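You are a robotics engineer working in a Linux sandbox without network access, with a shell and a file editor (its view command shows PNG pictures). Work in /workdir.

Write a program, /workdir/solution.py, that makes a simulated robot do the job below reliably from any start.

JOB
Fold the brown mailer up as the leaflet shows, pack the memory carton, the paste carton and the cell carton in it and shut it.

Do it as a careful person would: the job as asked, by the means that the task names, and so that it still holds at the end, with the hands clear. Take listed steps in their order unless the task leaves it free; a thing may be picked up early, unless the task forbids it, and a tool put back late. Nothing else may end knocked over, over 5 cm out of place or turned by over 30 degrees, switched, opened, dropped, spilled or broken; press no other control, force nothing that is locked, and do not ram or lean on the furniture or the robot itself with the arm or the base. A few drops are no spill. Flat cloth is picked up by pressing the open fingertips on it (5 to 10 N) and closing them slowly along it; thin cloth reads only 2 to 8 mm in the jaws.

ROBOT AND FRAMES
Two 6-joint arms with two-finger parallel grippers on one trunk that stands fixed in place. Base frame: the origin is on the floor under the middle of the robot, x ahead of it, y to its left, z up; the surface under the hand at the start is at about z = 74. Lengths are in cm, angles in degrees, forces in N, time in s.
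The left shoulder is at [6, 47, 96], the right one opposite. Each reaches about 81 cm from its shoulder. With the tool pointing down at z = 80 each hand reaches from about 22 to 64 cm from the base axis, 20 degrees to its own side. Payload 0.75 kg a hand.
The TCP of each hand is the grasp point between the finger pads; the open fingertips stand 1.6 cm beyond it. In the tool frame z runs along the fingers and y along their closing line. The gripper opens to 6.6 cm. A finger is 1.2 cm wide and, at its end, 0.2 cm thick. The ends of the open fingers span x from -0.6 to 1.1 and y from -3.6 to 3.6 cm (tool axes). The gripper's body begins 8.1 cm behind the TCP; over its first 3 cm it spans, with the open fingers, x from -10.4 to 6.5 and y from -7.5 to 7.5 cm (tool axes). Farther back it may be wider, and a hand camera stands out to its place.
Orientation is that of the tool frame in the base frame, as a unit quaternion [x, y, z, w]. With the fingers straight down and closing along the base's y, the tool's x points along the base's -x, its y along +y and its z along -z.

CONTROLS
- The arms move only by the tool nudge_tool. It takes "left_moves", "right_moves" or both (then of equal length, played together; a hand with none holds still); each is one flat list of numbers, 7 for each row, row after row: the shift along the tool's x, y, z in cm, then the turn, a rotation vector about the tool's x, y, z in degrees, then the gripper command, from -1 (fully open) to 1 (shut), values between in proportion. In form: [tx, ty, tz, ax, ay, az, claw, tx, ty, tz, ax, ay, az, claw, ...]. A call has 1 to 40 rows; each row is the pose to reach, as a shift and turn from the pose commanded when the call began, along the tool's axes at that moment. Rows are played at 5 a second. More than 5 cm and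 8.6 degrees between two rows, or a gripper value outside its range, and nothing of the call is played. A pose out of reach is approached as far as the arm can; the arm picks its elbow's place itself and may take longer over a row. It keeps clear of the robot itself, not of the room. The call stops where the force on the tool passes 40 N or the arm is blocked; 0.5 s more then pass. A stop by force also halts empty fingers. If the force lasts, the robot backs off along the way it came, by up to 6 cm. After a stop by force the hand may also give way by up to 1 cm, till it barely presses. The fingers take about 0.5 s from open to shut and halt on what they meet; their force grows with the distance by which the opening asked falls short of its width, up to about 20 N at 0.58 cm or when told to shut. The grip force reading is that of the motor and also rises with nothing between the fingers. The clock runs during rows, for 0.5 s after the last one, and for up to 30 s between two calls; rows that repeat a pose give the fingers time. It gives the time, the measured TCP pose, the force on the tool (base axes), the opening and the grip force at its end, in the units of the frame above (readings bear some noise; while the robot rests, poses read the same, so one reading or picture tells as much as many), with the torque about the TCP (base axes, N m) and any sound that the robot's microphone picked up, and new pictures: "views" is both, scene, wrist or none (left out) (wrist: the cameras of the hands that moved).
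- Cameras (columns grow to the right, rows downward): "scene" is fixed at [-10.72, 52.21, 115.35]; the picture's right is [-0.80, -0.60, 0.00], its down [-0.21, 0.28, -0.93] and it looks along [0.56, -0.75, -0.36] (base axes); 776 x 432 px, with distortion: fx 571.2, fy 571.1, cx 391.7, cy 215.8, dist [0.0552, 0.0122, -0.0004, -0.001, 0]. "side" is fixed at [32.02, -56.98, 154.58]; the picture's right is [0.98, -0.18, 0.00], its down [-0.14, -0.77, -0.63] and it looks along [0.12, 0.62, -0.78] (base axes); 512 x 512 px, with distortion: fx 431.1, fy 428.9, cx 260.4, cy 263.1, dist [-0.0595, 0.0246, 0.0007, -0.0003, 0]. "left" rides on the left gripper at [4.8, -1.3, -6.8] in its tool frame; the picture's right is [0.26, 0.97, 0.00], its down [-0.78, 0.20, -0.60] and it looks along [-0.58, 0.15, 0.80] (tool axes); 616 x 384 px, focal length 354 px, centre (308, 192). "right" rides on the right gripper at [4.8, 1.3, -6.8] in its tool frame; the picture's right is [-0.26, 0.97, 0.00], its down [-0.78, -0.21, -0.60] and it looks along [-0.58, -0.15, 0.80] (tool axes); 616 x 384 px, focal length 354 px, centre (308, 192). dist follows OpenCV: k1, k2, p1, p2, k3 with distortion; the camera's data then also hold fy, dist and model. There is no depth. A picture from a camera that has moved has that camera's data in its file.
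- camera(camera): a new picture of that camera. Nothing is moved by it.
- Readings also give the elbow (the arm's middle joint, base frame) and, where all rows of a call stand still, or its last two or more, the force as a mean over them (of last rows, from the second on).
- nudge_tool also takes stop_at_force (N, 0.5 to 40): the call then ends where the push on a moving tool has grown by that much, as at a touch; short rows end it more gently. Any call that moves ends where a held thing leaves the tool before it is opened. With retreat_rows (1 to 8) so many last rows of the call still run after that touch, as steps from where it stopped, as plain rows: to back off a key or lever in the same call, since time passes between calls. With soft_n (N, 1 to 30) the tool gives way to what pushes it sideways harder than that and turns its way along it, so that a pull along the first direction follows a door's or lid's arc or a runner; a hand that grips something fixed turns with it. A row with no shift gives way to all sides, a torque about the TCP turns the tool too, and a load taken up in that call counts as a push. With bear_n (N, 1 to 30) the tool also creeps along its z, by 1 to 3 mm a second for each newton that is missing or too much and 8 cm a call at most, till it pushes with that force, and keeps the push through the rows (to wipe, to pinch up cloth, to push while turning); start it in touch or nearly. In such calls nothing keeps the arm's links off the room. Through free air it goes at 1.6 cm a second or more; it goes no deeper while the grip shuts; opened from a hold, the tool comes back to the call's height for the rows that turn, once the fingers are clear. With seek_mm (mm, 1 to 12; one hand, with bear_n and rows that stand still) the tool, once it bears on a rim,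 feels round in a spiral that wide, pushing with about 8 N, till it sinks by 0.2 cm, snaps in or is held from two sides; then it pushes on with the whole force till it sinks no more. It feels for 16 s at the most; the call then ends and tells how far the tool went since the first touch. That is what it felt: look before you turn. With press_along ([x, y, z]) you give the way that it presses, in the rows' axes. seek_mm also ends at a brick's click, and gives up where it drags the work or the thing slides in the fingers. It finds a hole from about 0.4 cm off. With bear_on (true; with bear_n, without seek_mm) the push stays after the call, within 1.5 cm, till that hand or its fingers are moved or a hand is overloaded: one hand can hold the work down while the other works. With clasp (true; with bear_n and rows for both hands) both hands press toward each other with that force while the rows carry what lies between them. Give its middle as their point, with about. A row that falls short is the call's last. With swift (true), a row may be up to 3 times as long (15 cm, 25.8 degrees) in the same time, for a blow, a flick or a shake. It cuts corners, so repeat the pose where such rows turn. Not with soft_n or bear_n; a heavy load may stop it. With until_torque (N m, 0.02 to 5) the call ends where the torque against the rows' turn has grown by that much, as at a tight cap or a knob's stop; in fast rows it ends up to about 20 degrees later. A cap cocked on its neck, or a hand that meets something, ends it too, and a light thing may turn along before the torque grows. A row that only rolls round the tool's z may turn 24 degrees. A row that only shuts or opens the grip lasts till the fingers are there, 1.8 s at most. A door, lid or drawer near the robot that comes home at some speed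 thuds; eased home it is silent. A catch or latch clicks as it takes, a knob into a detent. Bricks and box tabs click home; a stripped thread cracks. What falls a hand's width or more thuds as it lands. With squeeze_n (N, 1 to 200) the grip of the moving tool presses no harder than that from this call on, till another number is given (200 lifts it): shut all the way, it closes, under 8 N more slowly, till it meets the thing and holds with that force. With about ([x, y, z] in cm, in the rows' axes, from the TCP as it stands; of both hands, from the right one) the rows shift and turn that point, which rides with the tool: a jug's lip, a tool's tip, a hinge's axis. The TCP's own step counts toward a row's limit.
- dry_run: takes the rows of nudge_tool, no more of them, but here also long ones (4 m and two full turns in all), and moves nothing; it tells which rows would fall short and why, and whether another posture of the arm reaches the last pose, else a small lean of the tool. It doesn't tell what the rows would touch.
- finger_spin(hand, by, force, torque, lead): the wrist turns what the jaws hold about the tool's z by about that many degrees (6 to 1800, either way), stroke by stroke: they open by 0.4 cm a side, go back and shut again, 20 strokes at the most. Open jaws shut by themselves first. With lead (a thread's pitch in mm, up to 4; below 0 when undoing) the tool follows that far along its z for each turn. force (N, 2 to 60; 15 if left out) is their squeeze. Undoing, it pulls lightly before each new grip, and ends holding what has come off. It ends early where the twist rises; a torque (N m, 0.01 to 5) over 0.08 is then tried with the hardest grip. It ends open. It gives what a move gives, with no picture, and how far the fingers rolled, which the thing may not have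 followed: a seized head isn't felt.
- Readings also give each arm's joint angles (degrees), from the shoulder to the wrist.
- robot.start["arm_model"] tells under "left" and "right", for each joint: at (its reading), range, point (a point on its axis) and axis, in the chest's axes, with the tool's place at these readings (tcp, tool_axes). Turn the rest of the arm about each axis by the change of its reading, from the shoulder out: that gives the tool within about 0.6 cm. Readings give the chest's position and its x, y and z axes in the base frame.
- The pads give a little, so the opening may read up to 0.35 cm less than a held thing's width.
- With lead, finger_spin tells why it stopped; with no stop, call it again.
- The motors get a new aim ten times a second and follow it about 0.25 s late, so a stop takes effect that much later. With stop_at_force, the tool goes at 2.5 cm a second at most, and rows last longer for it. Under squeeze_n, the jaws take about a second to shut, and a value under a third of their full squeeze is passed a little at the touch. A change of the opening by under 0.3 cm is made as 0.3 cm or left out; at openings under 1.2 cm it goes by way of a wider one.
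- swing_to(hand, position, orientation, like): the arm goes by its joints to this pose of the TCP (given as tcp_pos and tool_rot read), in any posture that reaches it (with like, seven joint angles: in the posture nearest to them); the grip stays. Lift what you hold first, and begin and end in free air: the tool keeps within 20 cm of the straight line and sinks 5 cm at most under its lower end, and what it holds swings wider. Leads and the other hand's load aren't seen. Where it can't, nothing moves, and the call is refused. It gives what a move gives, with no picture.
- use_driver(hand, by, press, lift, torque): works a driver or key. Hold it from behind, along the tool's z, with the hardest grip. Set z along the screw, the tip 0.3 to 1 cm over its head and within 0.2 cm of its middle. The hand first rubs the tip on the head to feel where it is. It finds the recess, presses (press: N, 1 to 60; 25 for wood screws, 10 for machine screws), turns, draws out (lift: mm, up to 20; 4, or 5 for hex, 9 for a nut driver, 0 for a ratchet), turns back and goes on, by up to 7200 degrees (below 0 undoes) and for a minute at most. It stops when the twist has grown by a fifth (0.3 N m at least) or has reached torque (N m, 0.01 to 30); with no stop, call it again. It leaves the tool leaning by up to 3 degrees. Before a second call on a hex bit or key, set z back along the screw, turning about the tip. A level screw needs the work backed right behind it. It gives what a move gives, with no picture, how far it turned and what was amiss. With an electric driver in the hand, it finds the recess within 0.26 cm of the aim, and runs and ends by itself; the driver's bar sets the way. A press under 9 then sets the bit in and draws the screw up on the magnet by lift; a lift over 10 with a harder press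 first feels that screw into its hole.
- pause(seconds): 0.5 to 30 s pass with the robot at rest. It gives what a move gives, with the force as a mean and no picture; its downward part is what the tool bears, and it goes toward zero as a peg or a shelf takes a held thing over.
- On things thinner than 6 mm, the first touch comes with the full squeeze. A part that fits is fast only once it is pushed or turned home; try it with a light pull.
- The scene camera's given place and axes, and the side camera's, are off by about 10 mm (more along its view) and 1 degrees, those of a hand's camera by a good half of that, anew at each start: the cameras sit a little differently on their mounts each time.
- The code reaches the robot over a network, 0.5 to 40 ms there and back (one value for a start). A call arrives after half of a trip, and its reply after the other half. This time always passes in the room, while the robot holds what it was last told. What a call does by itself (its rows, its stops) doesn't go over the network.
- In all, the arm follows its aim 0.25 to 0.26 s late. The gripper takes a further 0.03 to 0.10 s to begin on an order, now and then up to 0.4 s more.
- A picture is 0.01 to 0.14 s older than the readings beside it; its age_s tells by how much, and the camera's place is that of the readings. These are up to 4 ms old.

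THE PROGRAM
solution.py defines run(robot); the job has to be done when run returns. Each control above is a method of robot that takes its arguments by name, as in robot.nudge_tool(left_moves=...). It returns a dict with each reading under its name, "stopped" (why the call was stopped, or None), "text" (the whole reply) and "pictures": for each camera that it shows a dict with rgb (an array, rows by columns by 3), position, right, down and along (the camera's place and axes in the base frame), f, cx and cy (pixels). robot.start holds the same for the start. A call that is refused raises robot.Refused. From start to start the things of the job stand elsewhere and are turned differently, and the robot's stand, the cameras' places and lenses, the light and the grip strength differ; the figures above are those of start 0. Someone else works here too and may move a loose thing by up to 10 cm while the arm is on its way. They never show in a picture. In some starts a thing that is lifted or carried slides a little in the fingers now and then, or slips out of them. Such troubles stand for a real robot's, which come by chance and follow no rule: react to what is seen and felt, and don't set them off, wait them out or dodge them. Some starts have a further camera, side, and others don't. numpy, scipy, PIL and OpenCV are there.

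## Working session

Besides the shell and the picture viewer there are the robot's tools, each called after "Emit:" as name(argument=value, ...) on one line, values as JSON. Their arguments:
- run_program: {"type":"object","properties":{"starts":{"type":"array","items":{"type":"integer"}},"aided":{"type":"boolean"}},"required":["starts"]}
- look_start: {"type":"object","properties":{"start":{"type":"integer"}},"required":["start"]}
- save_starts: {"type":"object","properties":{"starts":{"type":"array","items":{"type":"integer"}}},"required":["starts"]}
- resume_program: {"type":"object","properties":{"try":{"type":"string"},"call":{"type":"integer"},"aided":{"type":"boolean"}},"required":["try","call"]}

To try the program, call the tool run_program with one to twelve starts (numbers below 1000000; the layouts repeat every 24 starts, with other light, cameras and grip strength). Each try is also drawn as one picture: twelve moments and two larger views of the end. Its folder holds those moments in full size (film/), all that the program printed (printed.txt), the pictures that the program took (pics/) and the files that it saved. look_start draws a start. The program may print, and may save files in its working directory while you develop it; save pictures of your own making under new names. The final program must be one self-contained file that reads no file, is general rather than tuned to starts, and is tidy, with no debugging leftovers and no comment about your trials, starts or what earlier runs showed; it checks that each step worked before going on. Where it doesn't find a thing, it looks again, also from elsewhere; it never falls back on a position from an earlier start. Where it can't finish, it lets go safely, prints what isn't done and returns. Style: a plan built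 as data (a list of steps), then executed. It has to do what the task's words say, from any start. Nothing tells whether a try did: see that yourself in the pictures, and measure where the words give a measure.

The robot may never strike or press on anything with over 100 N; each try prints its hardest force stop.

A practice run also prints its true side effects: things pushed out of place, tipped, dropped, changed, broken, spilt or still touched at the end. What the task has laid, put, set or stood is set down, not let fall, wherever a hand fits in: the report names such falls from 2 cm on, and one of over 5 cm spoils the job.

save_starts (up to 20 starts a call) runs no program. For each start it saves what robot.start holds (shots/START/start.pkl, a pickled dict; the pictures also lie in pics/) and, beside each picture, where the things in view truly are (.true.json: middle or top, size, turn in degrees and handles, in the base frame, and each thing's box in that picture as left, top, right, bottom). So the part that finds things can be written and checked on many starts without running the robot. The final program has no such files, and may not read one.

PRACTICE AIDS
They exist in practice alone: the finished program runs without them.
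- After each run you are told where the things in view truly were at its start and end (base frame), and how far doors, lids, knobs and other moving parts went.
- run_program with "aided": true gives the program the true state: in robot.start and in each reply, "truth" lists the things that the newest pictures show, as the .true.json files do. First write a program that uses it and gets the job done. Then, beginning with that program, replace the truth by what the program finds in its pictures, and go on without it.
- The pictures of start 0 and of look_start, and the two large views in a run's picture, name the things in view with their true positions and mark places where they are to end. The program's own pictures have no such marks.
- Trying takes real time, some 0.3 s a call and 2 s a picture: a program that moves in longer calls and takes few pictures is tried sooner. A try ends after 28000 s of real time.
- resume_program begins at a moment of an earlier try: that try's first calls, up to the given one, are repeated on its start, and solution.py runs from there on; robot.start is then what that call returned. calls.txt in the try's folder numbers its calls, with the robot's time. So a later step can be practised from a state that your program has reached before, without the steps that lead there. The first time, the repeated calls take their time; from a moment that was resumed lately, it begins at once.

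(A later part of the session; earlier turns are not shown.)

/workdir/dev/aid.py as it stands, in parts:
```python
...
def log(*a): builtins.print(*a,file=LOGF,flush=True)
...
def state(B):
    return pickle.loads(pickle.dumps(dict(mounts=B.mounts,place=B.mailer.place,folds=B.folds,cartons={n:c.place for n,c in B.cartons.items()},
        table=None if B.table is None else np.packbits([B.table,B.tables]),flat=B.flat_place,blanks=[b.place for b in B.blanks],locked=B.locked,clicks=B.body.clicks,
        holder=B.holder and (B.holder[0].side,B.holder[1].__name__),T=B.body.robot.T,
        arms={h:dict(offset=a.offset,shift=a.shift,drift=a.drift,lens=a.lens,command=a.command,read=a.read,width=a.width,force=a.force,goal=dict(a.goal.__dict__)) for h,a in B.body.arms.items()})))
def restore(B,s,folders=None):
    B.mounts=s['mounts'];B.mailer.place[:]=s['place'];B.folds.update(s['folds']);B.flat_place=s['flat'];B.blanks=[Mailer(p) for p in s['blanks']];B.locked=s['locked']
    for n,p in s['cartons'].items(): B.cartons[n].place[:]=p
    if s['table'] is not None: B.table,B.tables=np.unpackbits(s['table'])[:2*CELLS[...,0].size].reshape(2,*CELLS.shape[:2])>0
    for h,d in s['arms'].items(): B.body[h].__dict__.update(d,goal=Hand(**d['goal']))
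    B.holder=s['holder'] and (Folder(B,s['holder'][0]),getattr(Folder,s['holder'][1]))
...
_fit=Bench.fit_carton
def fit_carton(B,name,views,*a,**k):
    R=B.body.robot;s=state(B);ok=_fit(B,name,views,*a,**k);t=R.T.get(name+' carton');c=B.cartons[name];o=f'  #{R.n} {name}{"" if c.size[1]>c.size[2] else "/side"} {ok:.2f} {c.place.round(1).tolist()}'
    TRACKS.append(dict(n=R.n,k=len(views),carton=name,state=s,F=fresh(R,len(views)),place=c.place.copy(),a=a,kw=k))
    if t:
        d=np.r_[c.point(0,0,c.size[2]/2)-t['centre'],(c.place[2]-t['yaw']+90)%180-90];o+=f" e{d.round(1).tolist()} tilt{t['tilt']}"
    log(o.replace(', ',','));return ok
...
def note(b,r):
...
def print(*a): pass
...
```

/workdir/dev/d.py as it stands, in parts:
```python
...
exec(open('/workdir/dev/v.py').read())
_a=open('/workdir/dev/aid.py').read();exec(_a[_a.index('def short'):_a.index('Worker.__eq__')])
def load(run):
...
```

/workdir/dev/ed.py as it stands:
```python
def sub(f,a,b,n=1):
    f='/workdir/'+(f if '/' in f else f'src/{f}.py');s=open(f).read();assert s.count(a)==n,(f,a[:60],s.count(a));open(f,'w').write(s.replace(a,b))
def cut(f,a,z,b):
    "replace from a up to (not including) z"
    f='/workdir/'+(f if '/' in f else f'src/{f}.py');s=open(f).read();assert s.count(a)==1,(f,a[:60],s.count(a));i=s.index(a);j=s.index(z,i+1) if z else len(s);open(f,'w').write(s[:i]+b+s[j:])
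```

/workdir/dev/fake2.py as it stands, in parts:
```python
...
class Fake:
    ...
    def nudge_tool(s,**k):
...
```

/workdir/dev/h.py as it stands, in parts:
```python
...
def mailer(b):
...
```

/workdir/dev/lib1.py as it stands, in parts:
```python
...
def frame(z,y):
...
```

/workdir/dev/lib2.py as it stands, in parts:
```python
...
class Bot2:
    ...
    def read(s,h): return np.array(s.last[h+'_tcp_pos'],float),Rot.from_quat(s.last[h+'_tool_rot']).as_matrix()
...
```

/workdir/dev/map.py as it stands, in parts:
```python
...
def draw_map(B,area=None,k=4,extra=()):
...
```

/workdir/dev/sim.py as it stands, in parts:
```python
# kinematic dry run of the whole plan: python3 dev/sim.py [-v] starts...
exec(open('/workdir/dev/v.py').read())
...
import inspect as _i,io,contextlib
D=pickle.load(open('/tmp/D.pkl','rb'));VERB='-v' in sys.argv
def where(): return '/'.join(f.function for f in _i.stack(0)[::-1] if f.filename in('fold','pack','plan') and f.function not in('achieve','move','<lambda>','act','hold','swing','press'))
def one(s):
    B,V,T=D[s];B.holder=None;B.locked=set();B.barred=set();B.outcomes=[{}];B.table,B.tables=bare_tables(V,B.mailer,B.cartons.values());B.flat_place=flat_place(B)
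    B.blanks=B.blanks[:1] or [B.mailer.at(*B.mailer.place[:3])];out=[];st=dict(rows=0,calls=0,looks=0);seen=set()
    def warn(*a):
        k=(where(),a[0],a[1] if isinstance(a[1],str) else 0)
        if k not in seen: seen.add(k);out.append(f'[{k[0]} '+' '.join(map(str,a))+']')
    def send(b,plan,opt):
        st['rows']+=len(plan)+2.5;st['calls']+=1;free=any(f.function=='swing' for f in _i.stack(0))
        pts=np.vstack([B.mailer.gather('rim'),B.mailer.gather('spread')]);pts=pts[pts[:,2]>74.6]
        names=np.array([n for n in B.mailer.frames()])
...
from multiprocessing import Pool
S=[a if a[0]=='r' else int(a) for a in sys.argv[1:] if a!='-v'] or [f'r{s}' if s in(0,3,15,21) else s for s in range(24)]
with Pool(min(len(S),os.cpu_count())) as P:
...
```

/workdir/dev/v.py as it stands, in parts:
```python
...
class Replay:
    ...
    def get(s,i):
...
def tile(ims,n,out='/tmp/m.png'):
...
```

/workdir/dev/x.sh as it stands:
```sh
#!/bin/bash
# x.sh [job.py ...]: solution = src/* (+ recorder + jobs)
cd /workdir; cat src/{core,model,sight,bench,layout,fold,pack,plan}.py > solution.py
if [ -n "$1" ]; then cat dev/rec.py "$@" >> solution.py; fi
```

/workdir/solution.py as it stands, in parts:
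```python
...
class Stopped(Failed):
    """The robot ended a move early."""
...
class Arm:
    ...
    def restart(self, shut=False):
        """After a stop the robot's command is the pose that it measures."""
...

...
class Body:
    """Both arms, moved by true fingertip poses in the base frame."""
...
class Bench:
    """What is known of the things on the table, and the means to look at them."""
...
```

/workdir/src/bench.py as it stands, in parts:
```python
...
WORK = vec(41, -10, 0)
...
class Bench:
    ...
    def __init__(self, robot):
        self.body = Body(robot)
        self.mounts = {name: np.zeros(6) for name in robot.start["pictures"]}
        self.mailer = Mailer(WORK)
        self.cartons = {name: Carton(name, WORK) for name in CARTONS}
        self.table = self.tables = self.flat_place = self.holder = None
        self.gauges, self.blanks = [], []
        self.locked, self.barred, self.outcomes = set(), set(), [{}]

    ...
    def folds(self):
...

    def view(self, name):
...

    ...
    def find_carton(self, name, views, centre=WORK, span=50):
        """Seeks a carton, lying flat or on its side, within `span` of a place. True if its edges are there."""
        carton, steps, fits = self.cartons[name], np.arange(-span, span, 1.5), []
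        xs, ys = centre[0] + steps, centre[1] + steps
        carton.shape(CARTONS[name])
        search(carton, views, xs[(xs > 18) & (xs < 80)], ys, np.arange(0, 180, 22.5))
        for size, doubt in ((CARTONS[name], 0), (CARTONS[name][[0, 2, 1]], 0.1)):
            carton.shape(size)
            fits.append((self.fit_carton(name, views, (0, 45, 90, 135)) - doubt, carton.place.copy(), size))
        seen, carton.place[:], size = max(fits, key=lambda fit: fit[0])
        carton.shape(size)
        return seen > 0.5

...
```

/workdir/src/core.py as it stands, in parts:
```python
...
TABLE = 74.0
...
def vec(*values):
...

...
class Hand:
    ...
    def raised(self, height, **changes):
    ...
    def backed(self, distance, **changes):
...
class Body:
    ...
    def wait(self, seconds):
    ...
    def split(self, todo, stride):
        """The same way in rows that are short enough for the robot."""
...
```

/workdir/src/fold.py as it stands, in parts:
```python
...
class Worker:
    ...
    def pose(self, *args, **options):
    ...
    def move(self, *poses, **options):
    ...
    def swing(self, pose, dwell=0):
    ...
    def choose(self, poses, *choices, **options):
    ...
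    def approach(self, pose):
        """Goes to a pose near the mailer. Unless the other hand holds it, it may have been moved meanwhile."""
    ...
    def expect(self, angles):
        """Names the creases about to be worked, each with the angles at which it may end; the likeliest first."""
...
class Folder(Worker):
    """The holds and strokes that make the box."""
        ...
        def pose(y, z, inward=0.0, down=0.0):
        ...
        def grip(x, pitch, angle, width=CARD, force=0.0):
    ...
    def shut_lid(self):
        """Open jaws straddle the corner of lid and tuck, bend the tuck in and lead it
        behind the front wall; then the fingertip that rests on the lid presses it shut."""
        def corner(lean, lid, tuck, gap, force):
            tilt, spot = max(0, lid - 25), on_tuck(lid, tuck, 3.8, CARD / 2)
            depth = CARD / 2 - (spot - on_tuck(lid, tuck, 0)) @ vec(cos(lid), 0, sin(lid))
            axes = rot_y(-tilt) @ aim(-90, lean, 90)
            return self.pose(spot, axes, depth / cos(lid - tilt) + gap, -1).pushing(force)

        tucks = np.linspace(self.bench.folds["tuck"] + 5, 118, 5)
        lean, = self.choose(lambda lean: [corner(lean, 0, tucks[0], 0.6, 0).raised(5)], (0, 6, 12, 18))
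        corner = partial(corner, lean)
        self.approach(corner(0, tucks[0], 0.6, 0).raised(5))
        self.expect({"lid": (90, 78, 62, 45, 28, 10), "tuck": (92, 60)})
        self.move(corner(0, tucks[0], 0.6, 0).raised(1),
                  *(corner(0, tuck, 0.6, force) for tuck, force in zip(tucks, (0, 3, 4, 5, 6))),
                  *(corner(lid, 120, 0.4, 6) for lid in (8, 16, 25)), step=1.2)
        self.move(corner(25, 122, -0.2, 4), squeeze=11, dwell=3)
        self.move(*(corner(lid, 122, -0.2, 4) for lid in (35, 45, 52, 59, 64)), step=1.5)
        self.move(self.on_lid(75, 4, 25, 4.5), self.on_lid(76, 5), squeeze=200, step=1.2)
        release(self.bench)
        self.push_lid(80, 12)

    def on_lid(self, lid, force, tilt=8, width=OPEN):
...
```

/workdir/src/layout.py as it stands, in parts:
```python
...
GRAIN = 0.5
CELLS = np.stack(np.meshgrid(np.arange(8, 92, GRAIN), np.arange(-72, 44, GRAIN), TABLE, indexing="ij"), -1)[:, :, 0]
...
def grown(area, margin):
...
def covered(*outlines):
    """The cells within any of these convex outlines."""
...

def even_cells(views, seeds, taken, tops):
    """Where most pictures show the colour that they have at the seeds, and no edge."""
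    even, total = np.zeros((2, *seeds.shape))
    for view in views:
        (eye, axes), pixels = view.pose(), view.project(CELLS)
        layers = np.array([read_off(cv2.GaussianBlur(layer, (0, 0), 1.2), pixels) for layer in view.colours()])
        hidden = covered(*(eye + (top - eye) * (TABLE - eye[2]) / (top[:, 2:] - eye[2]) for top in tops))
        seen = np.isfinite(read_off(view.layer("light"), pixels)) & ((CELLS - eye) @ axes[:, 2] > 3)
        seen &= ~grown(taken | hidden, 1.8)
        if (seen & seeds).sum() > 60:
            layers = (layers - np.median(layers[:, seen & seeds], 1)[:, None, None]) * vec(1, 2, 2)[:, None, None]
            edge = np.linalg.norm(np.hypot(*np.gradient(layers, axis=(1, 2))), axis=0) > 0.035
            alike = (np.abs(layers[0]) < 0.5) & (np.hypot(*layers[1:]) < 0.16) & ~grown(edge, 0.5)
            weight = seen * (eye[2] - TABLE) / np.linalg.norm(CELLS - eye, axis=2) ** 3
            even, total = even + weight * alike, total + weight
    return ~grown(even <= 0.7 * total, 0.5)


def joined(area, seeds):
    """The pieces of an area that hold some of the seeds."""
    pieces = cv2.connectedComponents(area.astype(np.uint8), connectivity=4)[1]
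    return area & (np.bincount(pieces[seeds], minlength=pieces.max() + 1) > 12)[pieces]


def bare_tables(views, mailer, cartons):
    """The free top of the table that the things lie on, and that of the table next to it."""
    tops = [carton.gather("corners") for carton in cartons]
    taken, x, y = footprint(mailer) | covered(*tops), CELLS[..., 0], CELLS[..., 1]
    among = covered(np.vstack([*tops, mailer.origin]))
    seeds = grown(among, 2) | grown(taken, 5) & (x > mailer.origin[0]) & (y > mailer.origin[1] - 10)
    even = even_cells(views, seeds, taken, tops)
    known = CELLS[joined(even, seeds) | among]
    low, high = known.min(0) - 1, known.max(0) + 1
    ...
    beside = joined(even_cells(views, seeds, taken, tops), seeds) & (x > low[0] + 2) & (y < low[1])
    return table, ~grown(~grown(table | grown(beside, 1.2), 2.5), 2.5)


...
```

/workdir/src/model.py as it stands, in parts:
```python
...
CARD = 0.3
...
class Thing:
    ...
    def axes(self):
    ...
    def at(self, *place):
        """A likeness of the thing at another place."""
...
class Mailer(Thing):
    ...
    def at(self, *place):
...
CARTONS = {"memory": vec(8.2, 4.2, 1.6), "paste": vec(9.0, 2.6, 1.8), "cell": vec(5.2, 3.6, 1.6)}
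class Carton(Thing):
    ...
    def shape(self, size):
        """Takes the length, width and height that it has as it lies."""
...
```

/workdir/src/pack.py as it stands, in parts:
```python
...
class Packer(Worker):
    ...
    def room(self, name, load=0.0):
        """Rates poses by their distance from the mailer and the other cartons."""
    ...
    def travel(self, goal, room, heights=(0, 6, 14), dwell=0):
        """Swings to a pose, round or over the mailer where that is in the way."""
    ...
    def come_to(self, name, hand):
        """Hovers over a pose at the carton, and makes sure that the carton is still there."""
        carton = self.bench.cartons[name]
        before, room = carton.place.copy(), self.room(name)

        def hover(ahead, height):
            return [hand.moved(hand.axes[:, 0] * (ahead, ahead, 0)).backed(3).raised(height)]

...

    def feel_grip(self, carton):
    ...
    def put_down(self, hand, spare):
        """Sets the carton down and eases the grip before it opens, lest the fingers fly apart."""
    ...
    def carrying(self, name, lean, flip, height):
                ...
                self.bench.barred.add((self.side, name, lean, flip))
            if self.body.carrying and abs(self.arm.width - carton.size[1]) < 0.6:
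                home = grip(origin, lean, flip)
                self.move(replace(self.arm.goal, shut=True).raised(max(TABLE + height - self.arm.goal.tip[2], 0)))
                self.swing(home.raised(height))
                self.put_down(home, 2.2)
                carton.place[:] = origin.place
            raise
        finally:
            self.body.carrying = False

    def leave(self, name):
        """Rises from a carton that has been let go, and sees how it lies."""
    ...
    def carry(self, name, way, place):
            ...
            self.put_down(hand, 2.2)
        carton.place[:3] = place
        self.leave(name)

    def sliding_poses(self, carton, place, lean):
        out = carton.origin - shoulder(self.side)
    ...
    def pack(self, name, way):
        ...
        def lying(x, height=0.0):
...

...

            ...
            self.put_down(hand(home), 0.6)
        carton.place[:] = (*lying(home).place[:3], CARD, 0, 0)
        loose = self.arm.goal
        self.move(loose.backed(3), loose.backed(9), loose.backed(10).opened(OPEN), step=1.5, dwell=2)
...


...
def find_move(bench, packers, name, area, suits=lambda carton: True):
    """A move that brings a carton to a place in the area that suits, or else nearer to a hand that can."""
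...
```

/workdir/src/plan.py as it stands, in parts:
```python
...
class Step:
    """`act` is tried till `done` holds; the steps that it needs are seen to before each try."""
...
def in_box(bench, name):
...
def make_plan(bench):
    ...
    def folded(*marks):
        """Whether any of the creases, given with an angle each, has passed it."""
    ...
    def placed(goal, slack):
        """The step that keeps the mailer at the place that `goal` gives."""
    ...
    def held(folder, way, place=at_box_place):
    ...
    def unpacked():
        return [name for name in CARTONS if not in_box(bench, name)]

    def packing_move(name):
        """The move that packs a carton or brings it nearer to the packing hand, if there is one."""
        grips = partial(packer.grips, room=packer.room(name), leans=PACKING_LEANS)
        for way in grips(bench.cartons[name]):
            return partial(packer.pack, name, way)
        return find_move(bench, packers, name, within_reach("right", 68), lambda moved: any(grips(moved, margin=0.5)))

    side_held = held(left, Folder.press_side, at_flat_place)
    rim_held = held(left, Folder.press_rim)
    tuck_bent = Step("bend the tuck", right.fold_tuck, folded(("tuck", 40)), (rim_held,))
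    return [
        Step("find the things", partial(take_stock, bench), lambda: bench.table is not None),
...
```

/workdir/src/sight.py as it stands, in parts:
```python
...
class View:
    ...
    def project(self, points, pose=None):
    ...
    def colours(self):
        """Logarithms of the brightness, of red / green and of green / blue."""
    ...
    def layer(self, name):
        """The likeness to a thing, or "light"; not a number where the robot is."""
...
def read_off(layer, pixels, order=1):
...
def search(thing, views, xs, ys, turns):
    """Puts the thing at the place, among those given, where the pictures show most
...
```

View /tmp/m.png

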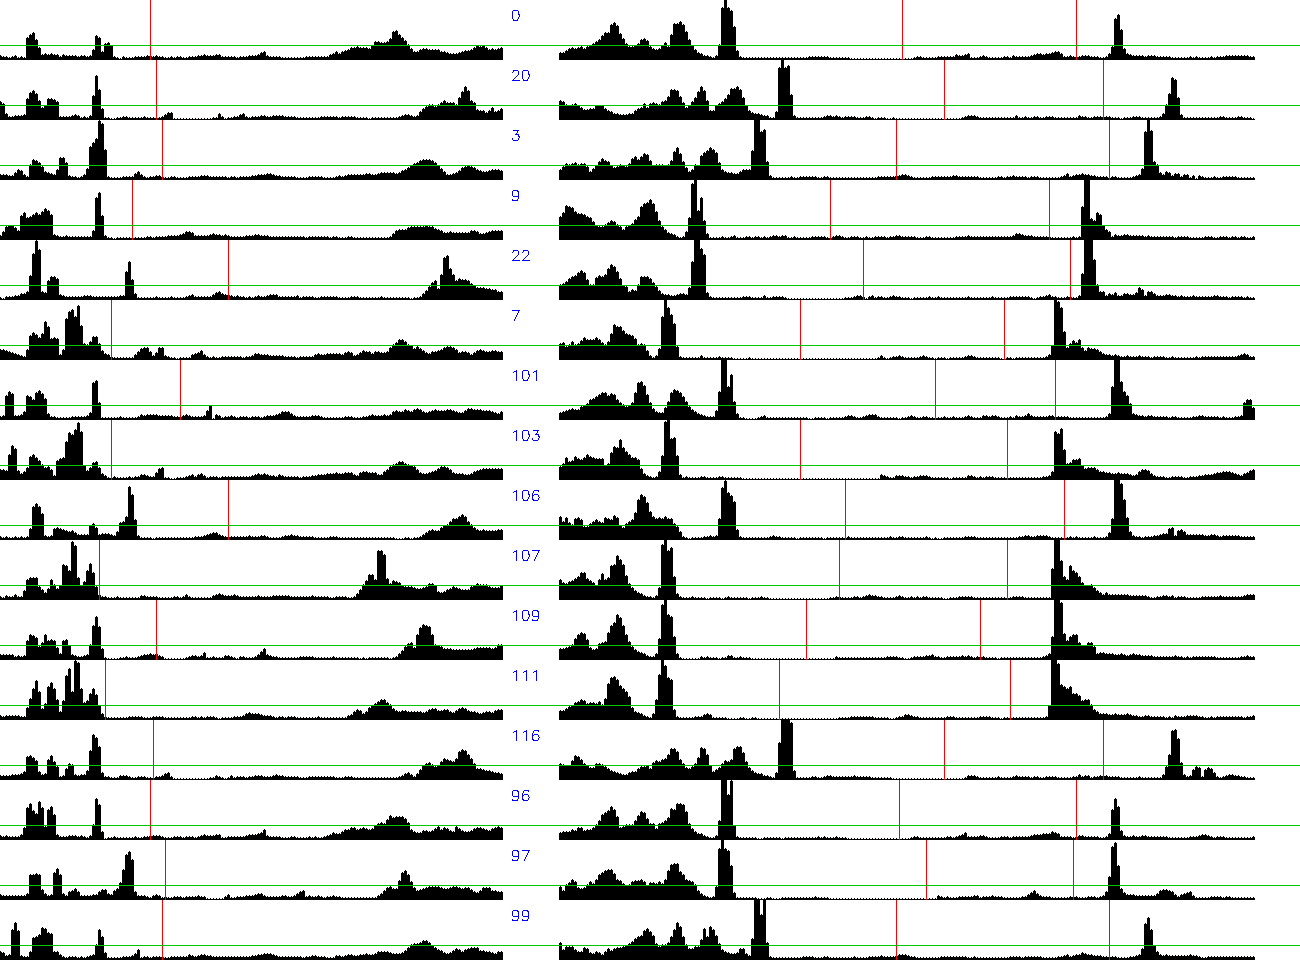

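```bash
cd /workdir; export OMP_NUM_THREADS=1; cat > /tmp/e.py <<'E'
exec(open('/workdir/dev/ed.py').read())
cut('layout','def even_cells(','def joined(','''def from_above(view, taken, tops):
    """A picture laid on the table's plane: its colours, and how well it shows each cell."""
    (eye, axes), pixels = view.pose(), view.project(CELLS)
    layers = np.array([read_off(cv2.GaussianBlur(layer, (0, 0), 1.2), pixels) for layer in view.colours()])
    hidden = covered(*(eye + (top - eye) * (TABLE - eye[2]) / (top[:, 2:] - eye[2]) for top in tops))
    seen = np.isfinite(read_off(view.layer("light"), pixels)) & ((CELLS - eye) @ axes[:, 2] > 3)
    seen &= ~grown(taken | hidden, 1.8)
    return layers * vec(1, 2, 2)[:, None, None], seen * (eye[2] - TABLE) / np.linalg.norm(CELLS - eye, axis=2) ** 3


def straight_edge(plans, axis, start, way, band):
    """Where, from `start` on along x or y, a line first runs right across the band."""
    steps = count = 0
    for layers, weight in plans:
        slope = np.gradient(layers, axis=axis + 1).clip(-0.1, 0.1)
        used = (weight > 0) & band & np.isfinite(slope[0])
        steps += np.linalg.norm(np.where(used, slope, 0).sum(2 - axis), axis=0)
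        count += used.sum(1 - axis)
    beyond = (CELLS[..., axis].mean(1 - axis) - start) * way
    return start + way * min(beyond[(beyond > 0) & (steps > 0.03 * (count + 20))], default=1)


def even_cells(plans, seeds):
    """Where most pictures show the colour that they have at the seeds, and no edge."""
    even, total = np.zeros((2, *seeds.shape))
    for layers, weight in plans:
        if np.count_nonzero(weight[seeds]) > 60:
            layers = layers - np.median(layers[:, seeds & (weight > 0)], 1)[:, None, None]
            edge = np.linalg.norm(np.hypot(*np.gradient(layers, axis=(1, 2))), axis=0) > 0.035
            alike = (np.abs(layers[0]) < 0.5) & (np.hypot(*layers[1:]) < 0.16) & ~grown(edge, 0.5)
            even, total = even + weight * alike, total + weight
    return ~grown(even <= 0.7 * total, 0.5)


''')
cut('layout','''    among = covered(np.vstack([*tops''','''    return table, ~grown(~grown(table''','''    plans, among = [from_above(view, taken, tops) for view in views], np.vstack([*tops, mailer.origin])
    low, high = among.min(0) + 1, among.max(0) - 1
    front = straight_edge(plans, 0, low[0], -1, (y > low[1] - 15) & (y < high[1]))
    right, left = (straight_edge(plans, 1, start, way, (x > front + 3) & (x < front + 33))
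                   for start, way in ((low[1], -1), (high[1], 1)))
    within = (x > front) & (y > right) & (y < left)
    seeds = within & grown(taken, 6)
    table = within & (grown(joined(within & even_cells(plans, seeds), seeds), 1.2) | grown(taken, 3))
    seeds = (np.abs(y - right + 4) < 1.2) & (x > front + 8) & (x < front + 45)
    beside = joined(even_cells(plans, seeds), seeds) & (x > front + 2) & (y < right)
''')
E
python3 /tmp/e.py; cat > /tmp/a.py <<'E'
exec(open('/workdir/dev/map.py').read())
SV=pickle.load(open('/tmp/SV.pkl','rb'));D=pickle.load(open('/tmp/D.pkl','rb'));ims=[]
for s,(B,V,*_) in [*SV.items(),*[(f'D{k}',v) for k,v in D.items() if isinstance(k,int)]]:
    B.table,B.tables=bare_tables(V,B.mailer,B.cartons.values());c=CELLS[B.table];print(s,c[:,0].min(),c[:,1].min(),c[:,1].max(),end=' | ')
    im=draw_map(B,None,1);cv2.putText(im,str(s),(3,14),0,.45,(0,0,255));ims.append(im)
tile(ims,7)
E
python3 /tmp/a.py
```

```text
0 25.0 -42.5 20.0 | 20 25.0 -33.0 29.0 | 3 26.0 -37.5 25.0 | 9 25.5 -47.5 14.5 | 22 30.5 -47.5 14.5 | 7 23.5 -52.5 10.0 | 101 24.5 -42.5 19.5 | 103 22.0 -52.0 10.0 | 106 31.0 -42.5 20.0 | 107 21.5 -52.5 9.5 | 109 25.0 -52.5 9.5 | 111 23.5 -53.0 9.5 | 116 25.0 -33.0 29.0 | 96 25.0 -43.0 19.5 | 97 30.5 -43.0 19.0 | 99 25.5 -37.5 25.0 | D0 27.0 -42.5 19.5 | D1 31.0 -42.5 19.5 | D2 25.5 -43.0 19.0 | D3 26.0 -37.5 24.5 | D4 25.5 -42.0 19.5 | D5 25.0 -42.5 20.0 | D6 25.5 -33.0 29.0 | D7 23.0 -53.5 8.0 | D8 27.0 -32.5 29.0 | D9 25.0 -48.0 14.5 | D10 31.0 -43.5 19.0 | D11 22.5 -52.5 8.5 | D12 26.0 -42.0 20.0 | D13 25.5 -53.0 9.0 | D14 25.5 -42.5 19.5 | D15 24.0 -53.0 9.0 | D16 25.5 -32.5 29.5 | D17 25.0 -43.0 19.5 | D18 24.5 -51.5 9.5 | D19 25.5 -42.0 20.0 | D20 25.0 -33.5 29.0 | D21 22.0 -52.5 9.5 | D22 30.5 -47.5 15.0 | D23 24.5 -52.0 10.0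 | 
```

View /tmp/m.png

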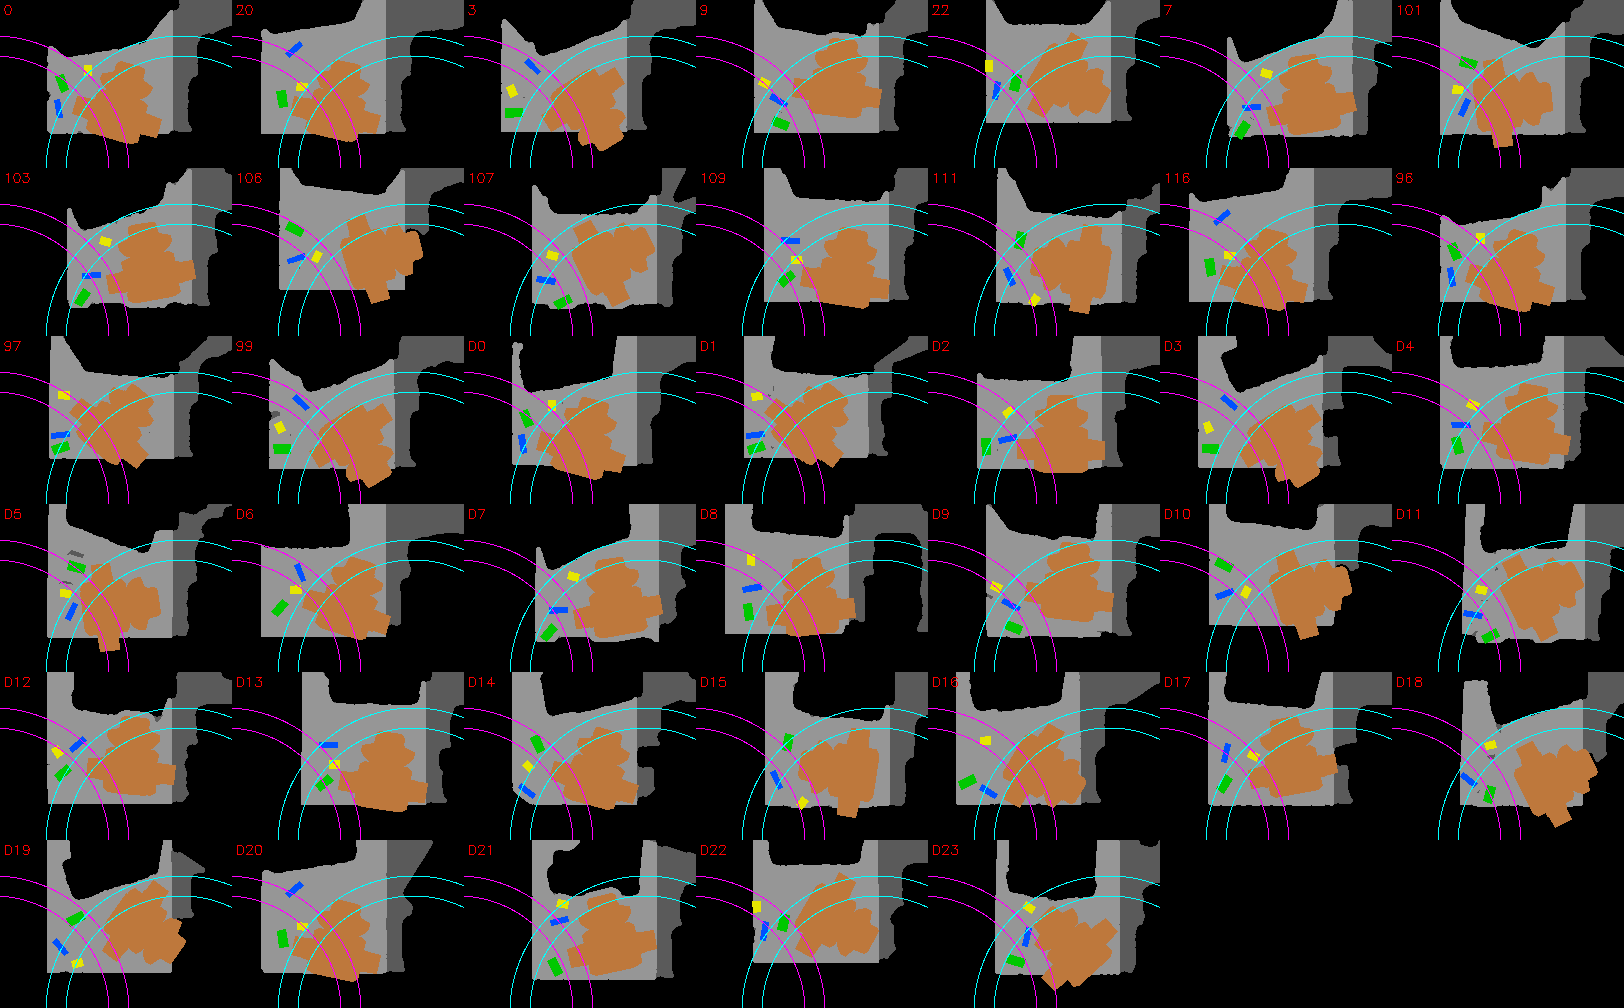

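```bash
cd /workdir; export OMP_NUM_THREADS=1; cat > /tmp/e.py <<'E'
exec(open('/workdir/dev/ed.py').read())
sub('layout','''    return start + way * min(beyond[(beyond > 0) & (steps > 0.03 * (count + 20))], default=1)''','''    return start + way * (min(beyond[(beyond > 0) & (steps > 0.03 * (count + 20))], default=1) + GRAIN)''')
sub('dev/sim.py',"VERB='-v' in sys.argv","VERB='-v' in sys.argv;D.update({f'r{k}':(*v,0) for k,v in pickle.load(open('/tmp/SV.pkl','rb')).items()})")
sub('dev/sim.py',"[f'r{s}' if s in(0,3,15,21) else s for s in range(24)]","[k for k in D if isinstance(k,str)]+[s for s in range(24) if s not in(0,3,7,9,20,22,1,5,10,11,13,15,21)]")
sub('dev/sim.py',"B.holder=None;","B.holder=None;B.body.carrying=False;")
E
python3 /tmp/e.py; (python3 dev/sim.py > /tmp/sim.txt 2>&1 &); sleep 560; cut -c1-420 /tmp/sim.txt
```

```text
r0 [ 37.5 -10. ] 901s 366c 205p cpu63 lslide:c30>[50,3,1] lcarry:m(15,180)>[54,12,81] lcarry:p(15,0)>[32,9,229] rcarry:p(15,180)>[64,-26,249] lcarry:c(25,0)>[64,16,-39] lcarry:m(15,180)>[38,8,81] rpack:m(15,0) rpack:p(15,180) lcarry:c(25,0)>[40,8,21] rpack:c(18,0) 
r21 [ 36.5 -11. ] 850s 331c 205p cpu49 rcarry:m(15,180)>[26,-46,-53] lcarry:p(35,180)>[59,4,161] rcarry:c(45,0)>[60,-42,23] rpack:m(15,180) lcarry:p(35,180)>[38,6,181] rpack:p(15,180) rpack:c(15,0) 
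r3 [ 38.5 -11. ] 869s 369c 219p cpu56 lslide:p30>[54,14,46] lcarry:m(15,0)>[35,22,171] lcarry:p(15,0)>[56,16,46] lcarry:c(15,0)>[46,21,183] [fold_ear carton left 0.4] lcarry:m(15,0)>[32,10,211] rpack:m(15,180) lcarry:p(15,0)>[38,8,26] rpack:p(15,0) lcarry:c(15,0)>[38,9,223] rpack:c(15,180) 
r15 [ 41. -10.] 840s 329c 201p cpu59 lslide:m40>[52,3,167] lcarry:m(25,180)>[47,0,87] rcarry:m(15,0)>[59,-48,-13] rcarry:p(15,0)>[32,-50,163] rcarry:c(15,0)>[42,-52,144] rpack:m(15,0) rpack:p(15,0) rpack:c(15,0) 
r20 [ 41. -10.] 805s 325c 188p cpu46 lcarry:m(15,0)>[42,22,189] lcarry:c(15,180)>[54,9,106] lcarry:m(15,0)>[35,9,209] rpack:m(15,180) lcarry:p(45,180)>[40,6,191] rpack:p(15,180) lcarry:c(15,180)>[40,8,206] rpack:c(15,180) 
r9 [ 41. -10.] 793s 315c 192p cpu48 rcarry:m(8,180)>[30,-42,128] lcarry:p(15,180)>[28,9,79] lcarry:c(15,180)>[54,10,88] [fold_ear carton right 0.3] rpack:m(15,0) rpack:p(15,0) lcarry:c(15,180)>[40,8,208] rpack:c(15,180) 
r22 [ 41. -10.] 878s 345c 208p cpu59 lcarry:m(25,180)>[47,0,188] rcarry:m(15,180)>[64,-40,248] lcarry:p(15,180)>[42,4,188] rcarry:p(25,180)>[36,-46,148] rpack:m(15,180) rpack:p(15,0) lcarry:c(15,0)>[38,9,81] rpack:c(18,0) 
r7 [ 35.5 -14. ] 812s 311c 203p cpu45 rcarry:m(15,180)>[29,-51,326] rcarry:p(15,0)>[68,-36,34] rcarry:c(15,0)>[60,-45,52] rpack:m(15,180) rpack:p(15,0) rpack:c(15,0) 
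r101 [ 41. -10.] 861s 351c 199p cpu50 lslide:m30>[54,14,72] lslide:c30>[46,10,86] lcarry:m(15,180)>[56,15,92] lcarry:p(15,0)>[28,9,97] lcarry:c(15,0)>[41,8,86] rcarry:c(25,0)>[28,-34,86] lcarry:m(15,180)>[38,8,212] rpack:m(15,180) rpack:p(15,0) rpack:c(15,0) 
r103 [ 35.5 -13. ] 812s 311c 203p cpu47 rcarry:m(15,0)>[29,-51,147] rcarry:p(15,180)>[68,-36,213] rcarry:c(15,0)>[60,-45,52] rpack:m(15,0) rpack:p(15,180) rpack:c(15,0) 
r106 [ 41. -10.] 910s 375c 207p cpu59 lslide:m30>[54,15,62] lcarry:m(15,180)>[56,15,82] lcarry:p(15,0)>[40,6,288] rcarry:p(25,180)>[68,-28,228] lcarry:c(25,180)>[65,16,171] lcarry:m(15,180)>[38,8,202] rpack:m(15,180) rcarry:p(25,180)>[66,-28,228] rpack:p(15,180) lcarry:c(25,180)>[40,8,211] rpack:c(15,180) 
r107 [ 40. -10.] 810s 318c 199p cpu44 rcarry:m(15,0)>[29,-44,180] lcarry:p(15,180)>[26,3,63] lcarry:c(45,0)>[62,6,318] rpack:m(15,0) rpack:p(12,180) lcarry:c(35,0)>[36,6,358] [make_first/carry/leave ease left -0.03] rpack:c(15,0) 
r109 [ 41. -10.] 832s 330c 194p cpu51 rcarry:m(15,180)>[68,-38,170] rcarry:p(45,0)>[71,-27,49] lcarry:c(45,180)>[64,6,133] rpack:m(15,180) rcarry:p(35,0)>[66,-28,49] rpack:p(15,0) lcarry:c(45,180)>[38,6,193] rpack:c(15,180) 
r111 [ 41. -10.] 842s 330c 201p cpu59 lslide:m40>[52,3,-12] lcarry:m(25,0)>[47,0,-92] rcarry:m(15,180)>[59,-48,-192] rcarry:p(15,0)>[32,-50,163] rcarry:c(15,0)>[42,-52,145] rpack:m(15,0) rpack:p(15,0) rpack:c(15,0) 
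r116 [ 41. -10.] 820s 325c 188p cpu43 lcarry:m(15,0)>[42,22,9] lcarry:c(15,180)>[54,9,107] lcarry:m(15,0)>[35,9,29] rpack:m(15,0) lcarry:p(45,0)>[40,6,371] rpack:p(15,0) lcarry:c(15,180)>[40,8,207] rpack:c(15,180) 
r96 [ 37.5 -11. ] 894s 363c 205p cpu52 lslide:c30>[50,3,0] lcarry:m(15,180)>[54,12,81] lcarry:p(15,0)>[32,9,49] rcarry:p(15,0)>[64,-27,49] lcarry:c(15,0)>[47,3,-100] rcarry:c(25,180)>[54,-34,-100] [lift_wall carton right 0.5] [fold_ear carton right 0.2] lcarry:m(15,180)>[38,8,81] rpack:m(15,0) rpack:p(15,0) rpack:c(15,0) 
r97 [ 41. -10.] 838s 343c 192p cpu42 lslide:p30>[44,14,94] lslide:c30>[58,15,89] lcarry:m(15,0)>[35,9,107] rcarry:m(15,0)>[36,-42,167] lcarry:p(15,0)>[38,8,34] rcarry:p(15,0)>[56,-38,-46] [fold_ear carton right 0.0] rpack:m(15,0) rpack:p(15,0) lcarry:c(15,180)>[40,8,209] rpack:c(15,180) 
r99 [ 38.5 -11. ] 880s 370c 219p cpu48 lslide:p30>[54,14,225] lcarry:m(15,180)>[30,21,11] lcarry:p(15,180)>[56,16,225] lcarry:c(15,0)>[46,21,183] [fold_ear carton left 0.4] lcarry:m(15,180)>[29,12,91] rpack:m(15,0) lcarry:p(15,180)>[38,8,205] rpack:p(15,180) lcarry:c(15,0)>[38,9,223] rpack:c(15,180) 
2 [ 41. -10.] 838s 336c 190p cpu44 lcarry:m(15,0)>[56,15,0] rcarry:p(15,0)>[66,-30,44] lcarry:c(25,180)>[54,8,185] [fold_ear carton left 0.3] lcarry:m(15,0)>[38,8,20] rpack:m(15,0) rpack:p(15,0) lslide:c30>[54,9,185] lcarry:c(15,180)>[38,8,205] rpack:c(15,180) 
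4 [ 41. -10.] 818s 321c 188p cpu44 rslide:c40>[53,-6,69] lcarry:m(15,180)>[54,10,95] lcarry:p(15,180)>[28,9,92] rcarry:c(15,0)>[62,-39,69] [fold_ear carton left 0.5] lcarry:m(15,180)>[38,8,215] rpack:m(15,180) rpack:p(15,0) rpack:c(15,0) 
6 [ 37.5 -10. ] 830s 345c 203p cpu44 lcarry:m(15,0)>[40,22,157] lcarry:c(15,180)>[54,16,95] lcarry:m(15,0)>[35,9,197] rpack:m(15,180) lslide:p30>[41,9,21] lcarry:p(15,0)>[38,8,21] rpack:p(15,0) lcarry:c(15,180)>[41,8,215] rpack:c(18,180) 
```

```bash
cd /workdir; export OMP_NUM_THREADS=1; tail -n +22 /tmp/sim.txt | cut -c1-400; cat > dev/slips.py <<'E'
# planned vs found carton places
import pickle,glob,sys,numpy as np
for d in sorted(glob.glob('/workdir/runs/'+sys.argv[1])):
    S=pickle.load(open(d+'/states.pkl','rb'));o=[];last=None
    for t in S['tracks']:
        if 'carton' not in t or t['n']<=23 or t['n']==last: continue
        last=t['n'];a=t['state']['cartons'][t['carton']];e=t['place']-a;e[2]=(e[2]+90)%180-90
        if np.hypot(*e[:2])>float(sys.argv[2]) or abs(e[2])>4 or abs(e[4])>3.5 or abs(e[3])>.8: o.append(f"#{t['n']}{t['carton'][0]}{'L' if t['kw'] else ''}{e[:5].round(1).tolist()}".replace(', ',',').replace(',0.0,0.0]',']'))
    print(d.split('/')[-1],*o)
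E
python3 dev/slips.py '06[67]*' 1.1; grep -h "left the tool" runs/06[67]*/log.txt | cut -c1-80 | sort | uniq -c | head -20
```

```text
8 [ 39. -10.] 830s 335c 201p cpu46 lcarry:m(15,0)>[38,22,6] lcarry:p(15,180)>[54,16,103] lcarry:m(15,0)>[32,10,46] rpack:m(15,0) lcarry:p(15,180)>[38,8,43] rpack:p(15,0) lcarry:c(25,0)>[38,9,37] rpack:c(15,0) 
12 [ 41. -10.] 844s 342c 190p cpu48 lcarry:m(15,0)>[38,8,93] rcarry:m(15,0)>[56,-40,153] lcarry:p(35,180)>[58,8,172] lcarry:c(15,0)>[54,15,-4] [fold_ear carton left 0.2] [fold_ear carton right 0.2] rpack:m(15,0) lcarry:p(25,180)>[40,6,192] rpack:p(15,180) lcarry:c(15,0)>[40,8,36] rpack:c(15,0) 
14 [ 41. -10.] 868s 337c 190p cpu53 lslide:m30>[53,9,24] lcarry:m(15,0)>[56,10,4] rcarry:p(25,0)>[68,-28,52] rcarry:c(45,0)>[60,-39,24] lcarry:m(15,0)>[38,8,24] rpack:m(15,0) rcarry:p(25,0)>[66,-28,52] rpack:p(15,0) rpack:c(15,0) 
16 [ 41. -10.] 809s 323c 200p cpu47 lcarry:p(15,0)>[29,20,77] [fold_ear carton left 0.5] lcarry:m(15,0)>[35,9,94] rpack:m(15,0) lcarry:p(15,0)>[29,12,97] rpack:p(15,0) lcarry:c(15,180)>[40,8,214] rpack:c(15,180) 
066_start0 #535c[0.3,-0.8,-21.5]
066_start20
066_start22 #39m[0.2,1.1,8.0] #42m[-0.2,0.4,-7.4]
066_start7
066_start9
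067_start101
067_start103
067_start106
067_start107
067_start109
067_start111 #419m[-0.9,0.8,28.6] #432m[-0.1,0.3,8.5]
067_start116 #29m[0.8,-0.6,-13.9]
067_start96
067_start97
067_start99
```

```bash
cd /workdir; export OMP_NUM_THREADS=1; tail -n +26 /tmp/sim.txt | cut -c1-300; cat > /tmp/e.py <<'E'
exec(open('/workdir/dev/ed.py').read())
cut('fold','''        tucks = np.linspace(self.bench.folds["tuck"] + 5''','''        self.move(self.on_lid(75''','''        start, tucks = np.clip(self.bench.folds["lid"], 0, 54), np.linspace(self.bench.folds["tuck"] + 5, 118, 5)
        caught = max(start, 25)
        lean, = self.choose(lambda lean: [corner(lean, start, tucks[0], 0.6, 0).backed(5)], (0, 6, 12, 18))
        corner = partial(corner, lean)
        self.approach(corner(start, tucks[0], 0.6, 0).backed(5))
        self.expect({"lid": (90, 78, 62, 45, 28, 10), "tuck": (92, 60)})
        self.move(corner(start, tucks[0], 0.6, 0).backed(1),
                  *(corner(start, tuck, 0.6, force) for tuck, force in zip(tucks, (0, 3, 4, 5, 6))),
                  *(corner(lid, 120, 0.4, 6) for lid in np.linspace(start, caught, 4)[1:]), step=1.2)
        self.move(corner(caught, 122, -0.2, 4), squeeze=11, dwell=3)
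        self.move(*(corner(lid, 122, -0.2, 4) for lid in np.linspace(caught, 64, 6)[1:]), step=1.5)
''')
sub('plan','''    rim_held = held(left, Folder.press_rim)
    tuck_bent = Step("bend the tuck", right.fold_tuck, folded(("tuck", 40)), (rim_held,))
''','''    tuck_bent = Step("bend the tuck", right.fold_tuck, folded(("tuck", 40)), (held(left, Folder.press_rim),))
    rim_held = held(left, Folder.press_rim, placed(lambda: WORK, 3.5))
''')
sub('pack','''        carton = self.bench.cartons[name]
        try:
            self.come_to(name, grip(carton, lean, flip, 2.2))
            origin = carton.at(*carton.place)
''','''        carton = self.bench.cartons[name]
        try:
            self.come_to(name, grip(carton, lean, flip, 2.2))
            origin = carton.at(*carton.place)
''')
sub('pack','''            if self.body.carrying and abs(self.arm.width - carton.size[1]) < 0.6:
                home = grip(origin, lean, flip)
                self.move(replace(self.arm.goal, shut=True).raised(max(TABLE + height - self.arm.goal.tip[2], 0)))
                self.swing(home.raised(height))
                self.put_down(home, 2.2)
                carton.place[:] = origin.place
            raise
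''','''            if self.body.carrying:
                carton.place[:], home = origin.place, grip(origin, lean, flip)
                self.body.wait(0.5)
                self.feel_grip(carton)
                self.move(replace(self.arm.goal, shut=True).raised(max(TABLE + height - self.arm.goal.tip[2], 0)))
                self.travel(home.raised(height), self.room(name))
                self.put_down(home, 2.2)
            raise
''')
sub('pack','''        carton.place[:3] = place
        self.leave(name)

    def sliding''','''        carton.place[:] = *place, 0, 0, 0
        self.leave(name)

    def sliding''')
sub('pack','''        carton.place[:] = (*lying(home).place[:3], CARD, 0, 0)
''','''        carton.place[:] = *lying(home).place[:3], CARD, 0, 0
        bench.laid.add(name)
''')
sub('bench','self.locked, self.barred, self.outcomes = set(), set(), [{}]','self.locked, self.laid, self.barred, self.outcomes = set(), set(), set(), [{}]')
cut('bench','''        """Seeks a carton, lying flat''','''    def fit_carton''','''        """Seeks a carton within `span` of a place: lying flat, on its side, or askew on something.
        True if its edges are there."""
        carton, steps, fits = self.cartons[name], np.arange(-span, span, 1.5), []
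        xs, ys, flat = centre[0] + steps, centre[1] + steps, CARTONS[name]
        carton.shape(flat)
        search(carton, views, xs[(xs > 18) & (xs < 80)], ys, np.arange(0, 180, 22.5))
        start, attitudes = carton.place.copy(), [(flat, (), 0), (flat[[0, 2, 1]], (), 0.1)]
        if (np.abs((carton.origin - self.mailer.origin) @ self.mailer.axes)[:2] < (9, 12)).all():
            attitudes.append((flat, (3, 30, 30), 0.05))
        for size, askew, doubt in attitudes:
            carton.shape(size)
            carton.place[:] = start
            seen = self.fit_carton(name, views, (0, 45, 90, 135), (40, 3, 3, *askew))
            fits.append((seen - doubt, carton.place.copy(), size))
        seen, carton.place[:], size = max(fits, key=lambda fit: fit[0])
        carton.shape(size)
        return seen > 0.5

''')
sub('plan','''        return [name for name in CARTONS if not in_box(bench, name)]
''','''        return [name for name in CARTONS if name not in bench.laid or not in_box(bench, name)]
''')
sub('plan','''        """The move that packs a carton or brings it nearer to the packing hand, if there is one."""
''','''        """The move that packs a carton or brings it nearer to the packing hand, if there is one.
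        One that has slipped into the box is laid anew if the fingers fit round it."""
''')
sub('plan','''        return find_move(bench, packers, name, within_reach''','''        if in_box(bench, name):
            return partial(bench.laid.add, name)
        return find_move(bench, packers, name, within_reach''')
sub('dev/aid.py',"locked=B.locked,clicks","locked=B.locked,laid=B.laid,clicks")
sub('dev/aid.py',"    if s['table'] is not None: B.table","    B.laid=s.get('laid') or {n for n in CARTONS if in_box(B,n)}\n    if s['table'] is not None: B.table")
sub('dev/sim.py',"B.barred=set();","B.barred=set();B.laid=set();")
E
python3 /tmp/e.py; cat dev/rec.py
```

```text
17 [ 41. -10.] 821s 314c 186p cpu49 lcarry:m(15,180)>[59,16,186] lcarry:p(15,180)>[28,10,87] rcarry:c(15,0)>[56,-38,45] [fold_ear carton right 0.5] lcarry:m(15,180)>[38,8,206] rpack:m(15,180) rpack:p(15,0) rpack:c(15,0) 
18 [ 38.5 -11. ] 869s 346c 221p cpu67 rslide:c30>[52,-8,105] rcarry:m(15,0)>[65,-32,65] rcarry:p(25,0)>[64,-40,-10] rcarry:c(15,0)>[59,-46,245] rpack:m(15,0) rcarry:p(0,0)>[62,-39,-10] rpack:p(15,0) rpack:c(15,0) 
19 [ 37. -12.] 885s 354c 221p cpu50 lcarry:m(15,180)>[56,9,116] lcarry:p(15,0)>[59,18,3] rcarry:c(15,0)>[59,-42,48] lcarry:m(15,180)>[38,8,76] rpack:m(15,0) lcarry:p(15,0)>[38,8,23] rpack:p(15,0) rpack:c(15,0) 
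23 [ 35.5 -10. ] 828s 326c 205p cpu43 rcarry:m(15,180)>[59,-36,90] lcarry:p(25,180)>[59,8,169] rcarry:c(25,0)>[65,-44,56] rpack:m(15,0) lcarry:p(25,180)>[40,6,189] rpack:p(15,180) rpack:c(15,0) 

# ---- dev recorder
import pickle,time,sys,os
np.set_printoptions(precision=2,suppress=True,linewidth=200)
class Rec:
    def __init__(s,robot):
        s.robot=robot;s.Refused=robot.Refused;s.start=robot.start;s.log=[];s.T={};s.n=0;s.keep('start',{},robot.start)
    def keep(s,name,k,r):
        for t in r.get('truth',[]): s.T[t['name'].replace('brown mailer ','')]=t
        e={a:b for a,b in r.items() if a not in('pictures','arm_model')}
        e['pictures']={c:dict(p,rgb=cv2.imencode('.png',p['rgb'])[1]) for c,p in r.get('pictures',{}).items()}
        s.log.append((s.n,name,k,e,dict(s.T)));s.last=r
    def __getattr__(s,name):
        if name.startswith('__'): raise AttributeError(name)
        def call(**k):
            r=getattr(s.robot,name)(**k);s.n+=1;s.keep(name,k,r);return r
        return call
    def save(s): pickle.dump(s.log,open('rec.pkl','wb'))
```

```bash
cd /workdir; export OMP_NUM_THREADS=1; cat > dev/inject.py <<'E'

# ---- dev: practice troubles, keyed on the run folder (after aid.py)
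import inspect as _i
START=int(re.search(r'start(\d+)',os.getcwd())[1]) if 'start' in os.getcwd() else -1
if START in NOSIDE:
    _init=Bench.__init__
    def init(B,robot): _init(B,robot);B.mounts.pop('side',None)
    Bench.__init__=init
if START in SLIP:
    _send=Body.send;LEFT=list(SLIP[START])
    def send(b,plan,opt):
        st=_i.stack(0);names=[f.function for f in st];what=next((f.frame.f_locals['name'] for f in st if f.function in('pack','carry')),None)
        if b.carrying and LEFT and what==LEFT[0][0] and LEFT[0][1] in names and LEFT[0][2] in names+[None] and (LEFT[0][2] or not {'travel','pick'}&set(names)):
            part=LEFT.pop(0)[3];h=next(iter(plan[0]));_send(b,plan[:max(1,int(len(plan)*part))],opt);c=1-2*min(b[h].width+.8,6.6)/6.6
            b.robot.nudge_tool(**{h+'_moves':[0]*6+[c]});b.note(b.robot.nudge_tool(**{h+'_moves':[0]*6+[1]}));log(f'  #{b.robot.n} INJECTED SLIP')
            for a in b.arms.values(): a.restart(a.goal.shut)
            raise Stopped('stopped in row 2: the held thing left the tool')
        _send(b,plan,opt)
    Body.send=send
E
cat > /tmp/cfg.py <<'E'
NOSIDE={122,128,134,141,132}
SLIP={124:[('paste','carry','travel',.6)],126:[('memory','pack',None,.1)],132:[('paste','pack',None,.1)],136:[('cell','pack',None,.9)]}
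E
dev/x.sh /tmp/cfg.py dev/aid.py dev/inject.py; python3 -c "import ast;ast.parse(open('solution.py').read())"; python3 dev/sim.py r97 | cut -c1-300; head -5 runs/067_start96/calls.txt | cut -c1-150
```

```text
r97 [ 41. -10.] 838s 343c 192p cpu27 lslide:p30>[44,14,94] lslide:c30>[58,15,89] lcarry:m(15,0)>[35,9,107] rcarry:m(15,0)>[36,-42,167] lcarry:p(15,0)>[38,8,34] rcarry:p(15,0)>[56,-38,-46] [fold_ear carton right 0.0] rpack:m(15,0) rpack:p(15,0) lcarry:c(15,180)>[40,8,209] rpack:c(15,180) 
1 2.5 s nudge_tool
2 2.5 s camera
3 2.5 s camera
4 2.6 s camera
5 2.6 s camera
```

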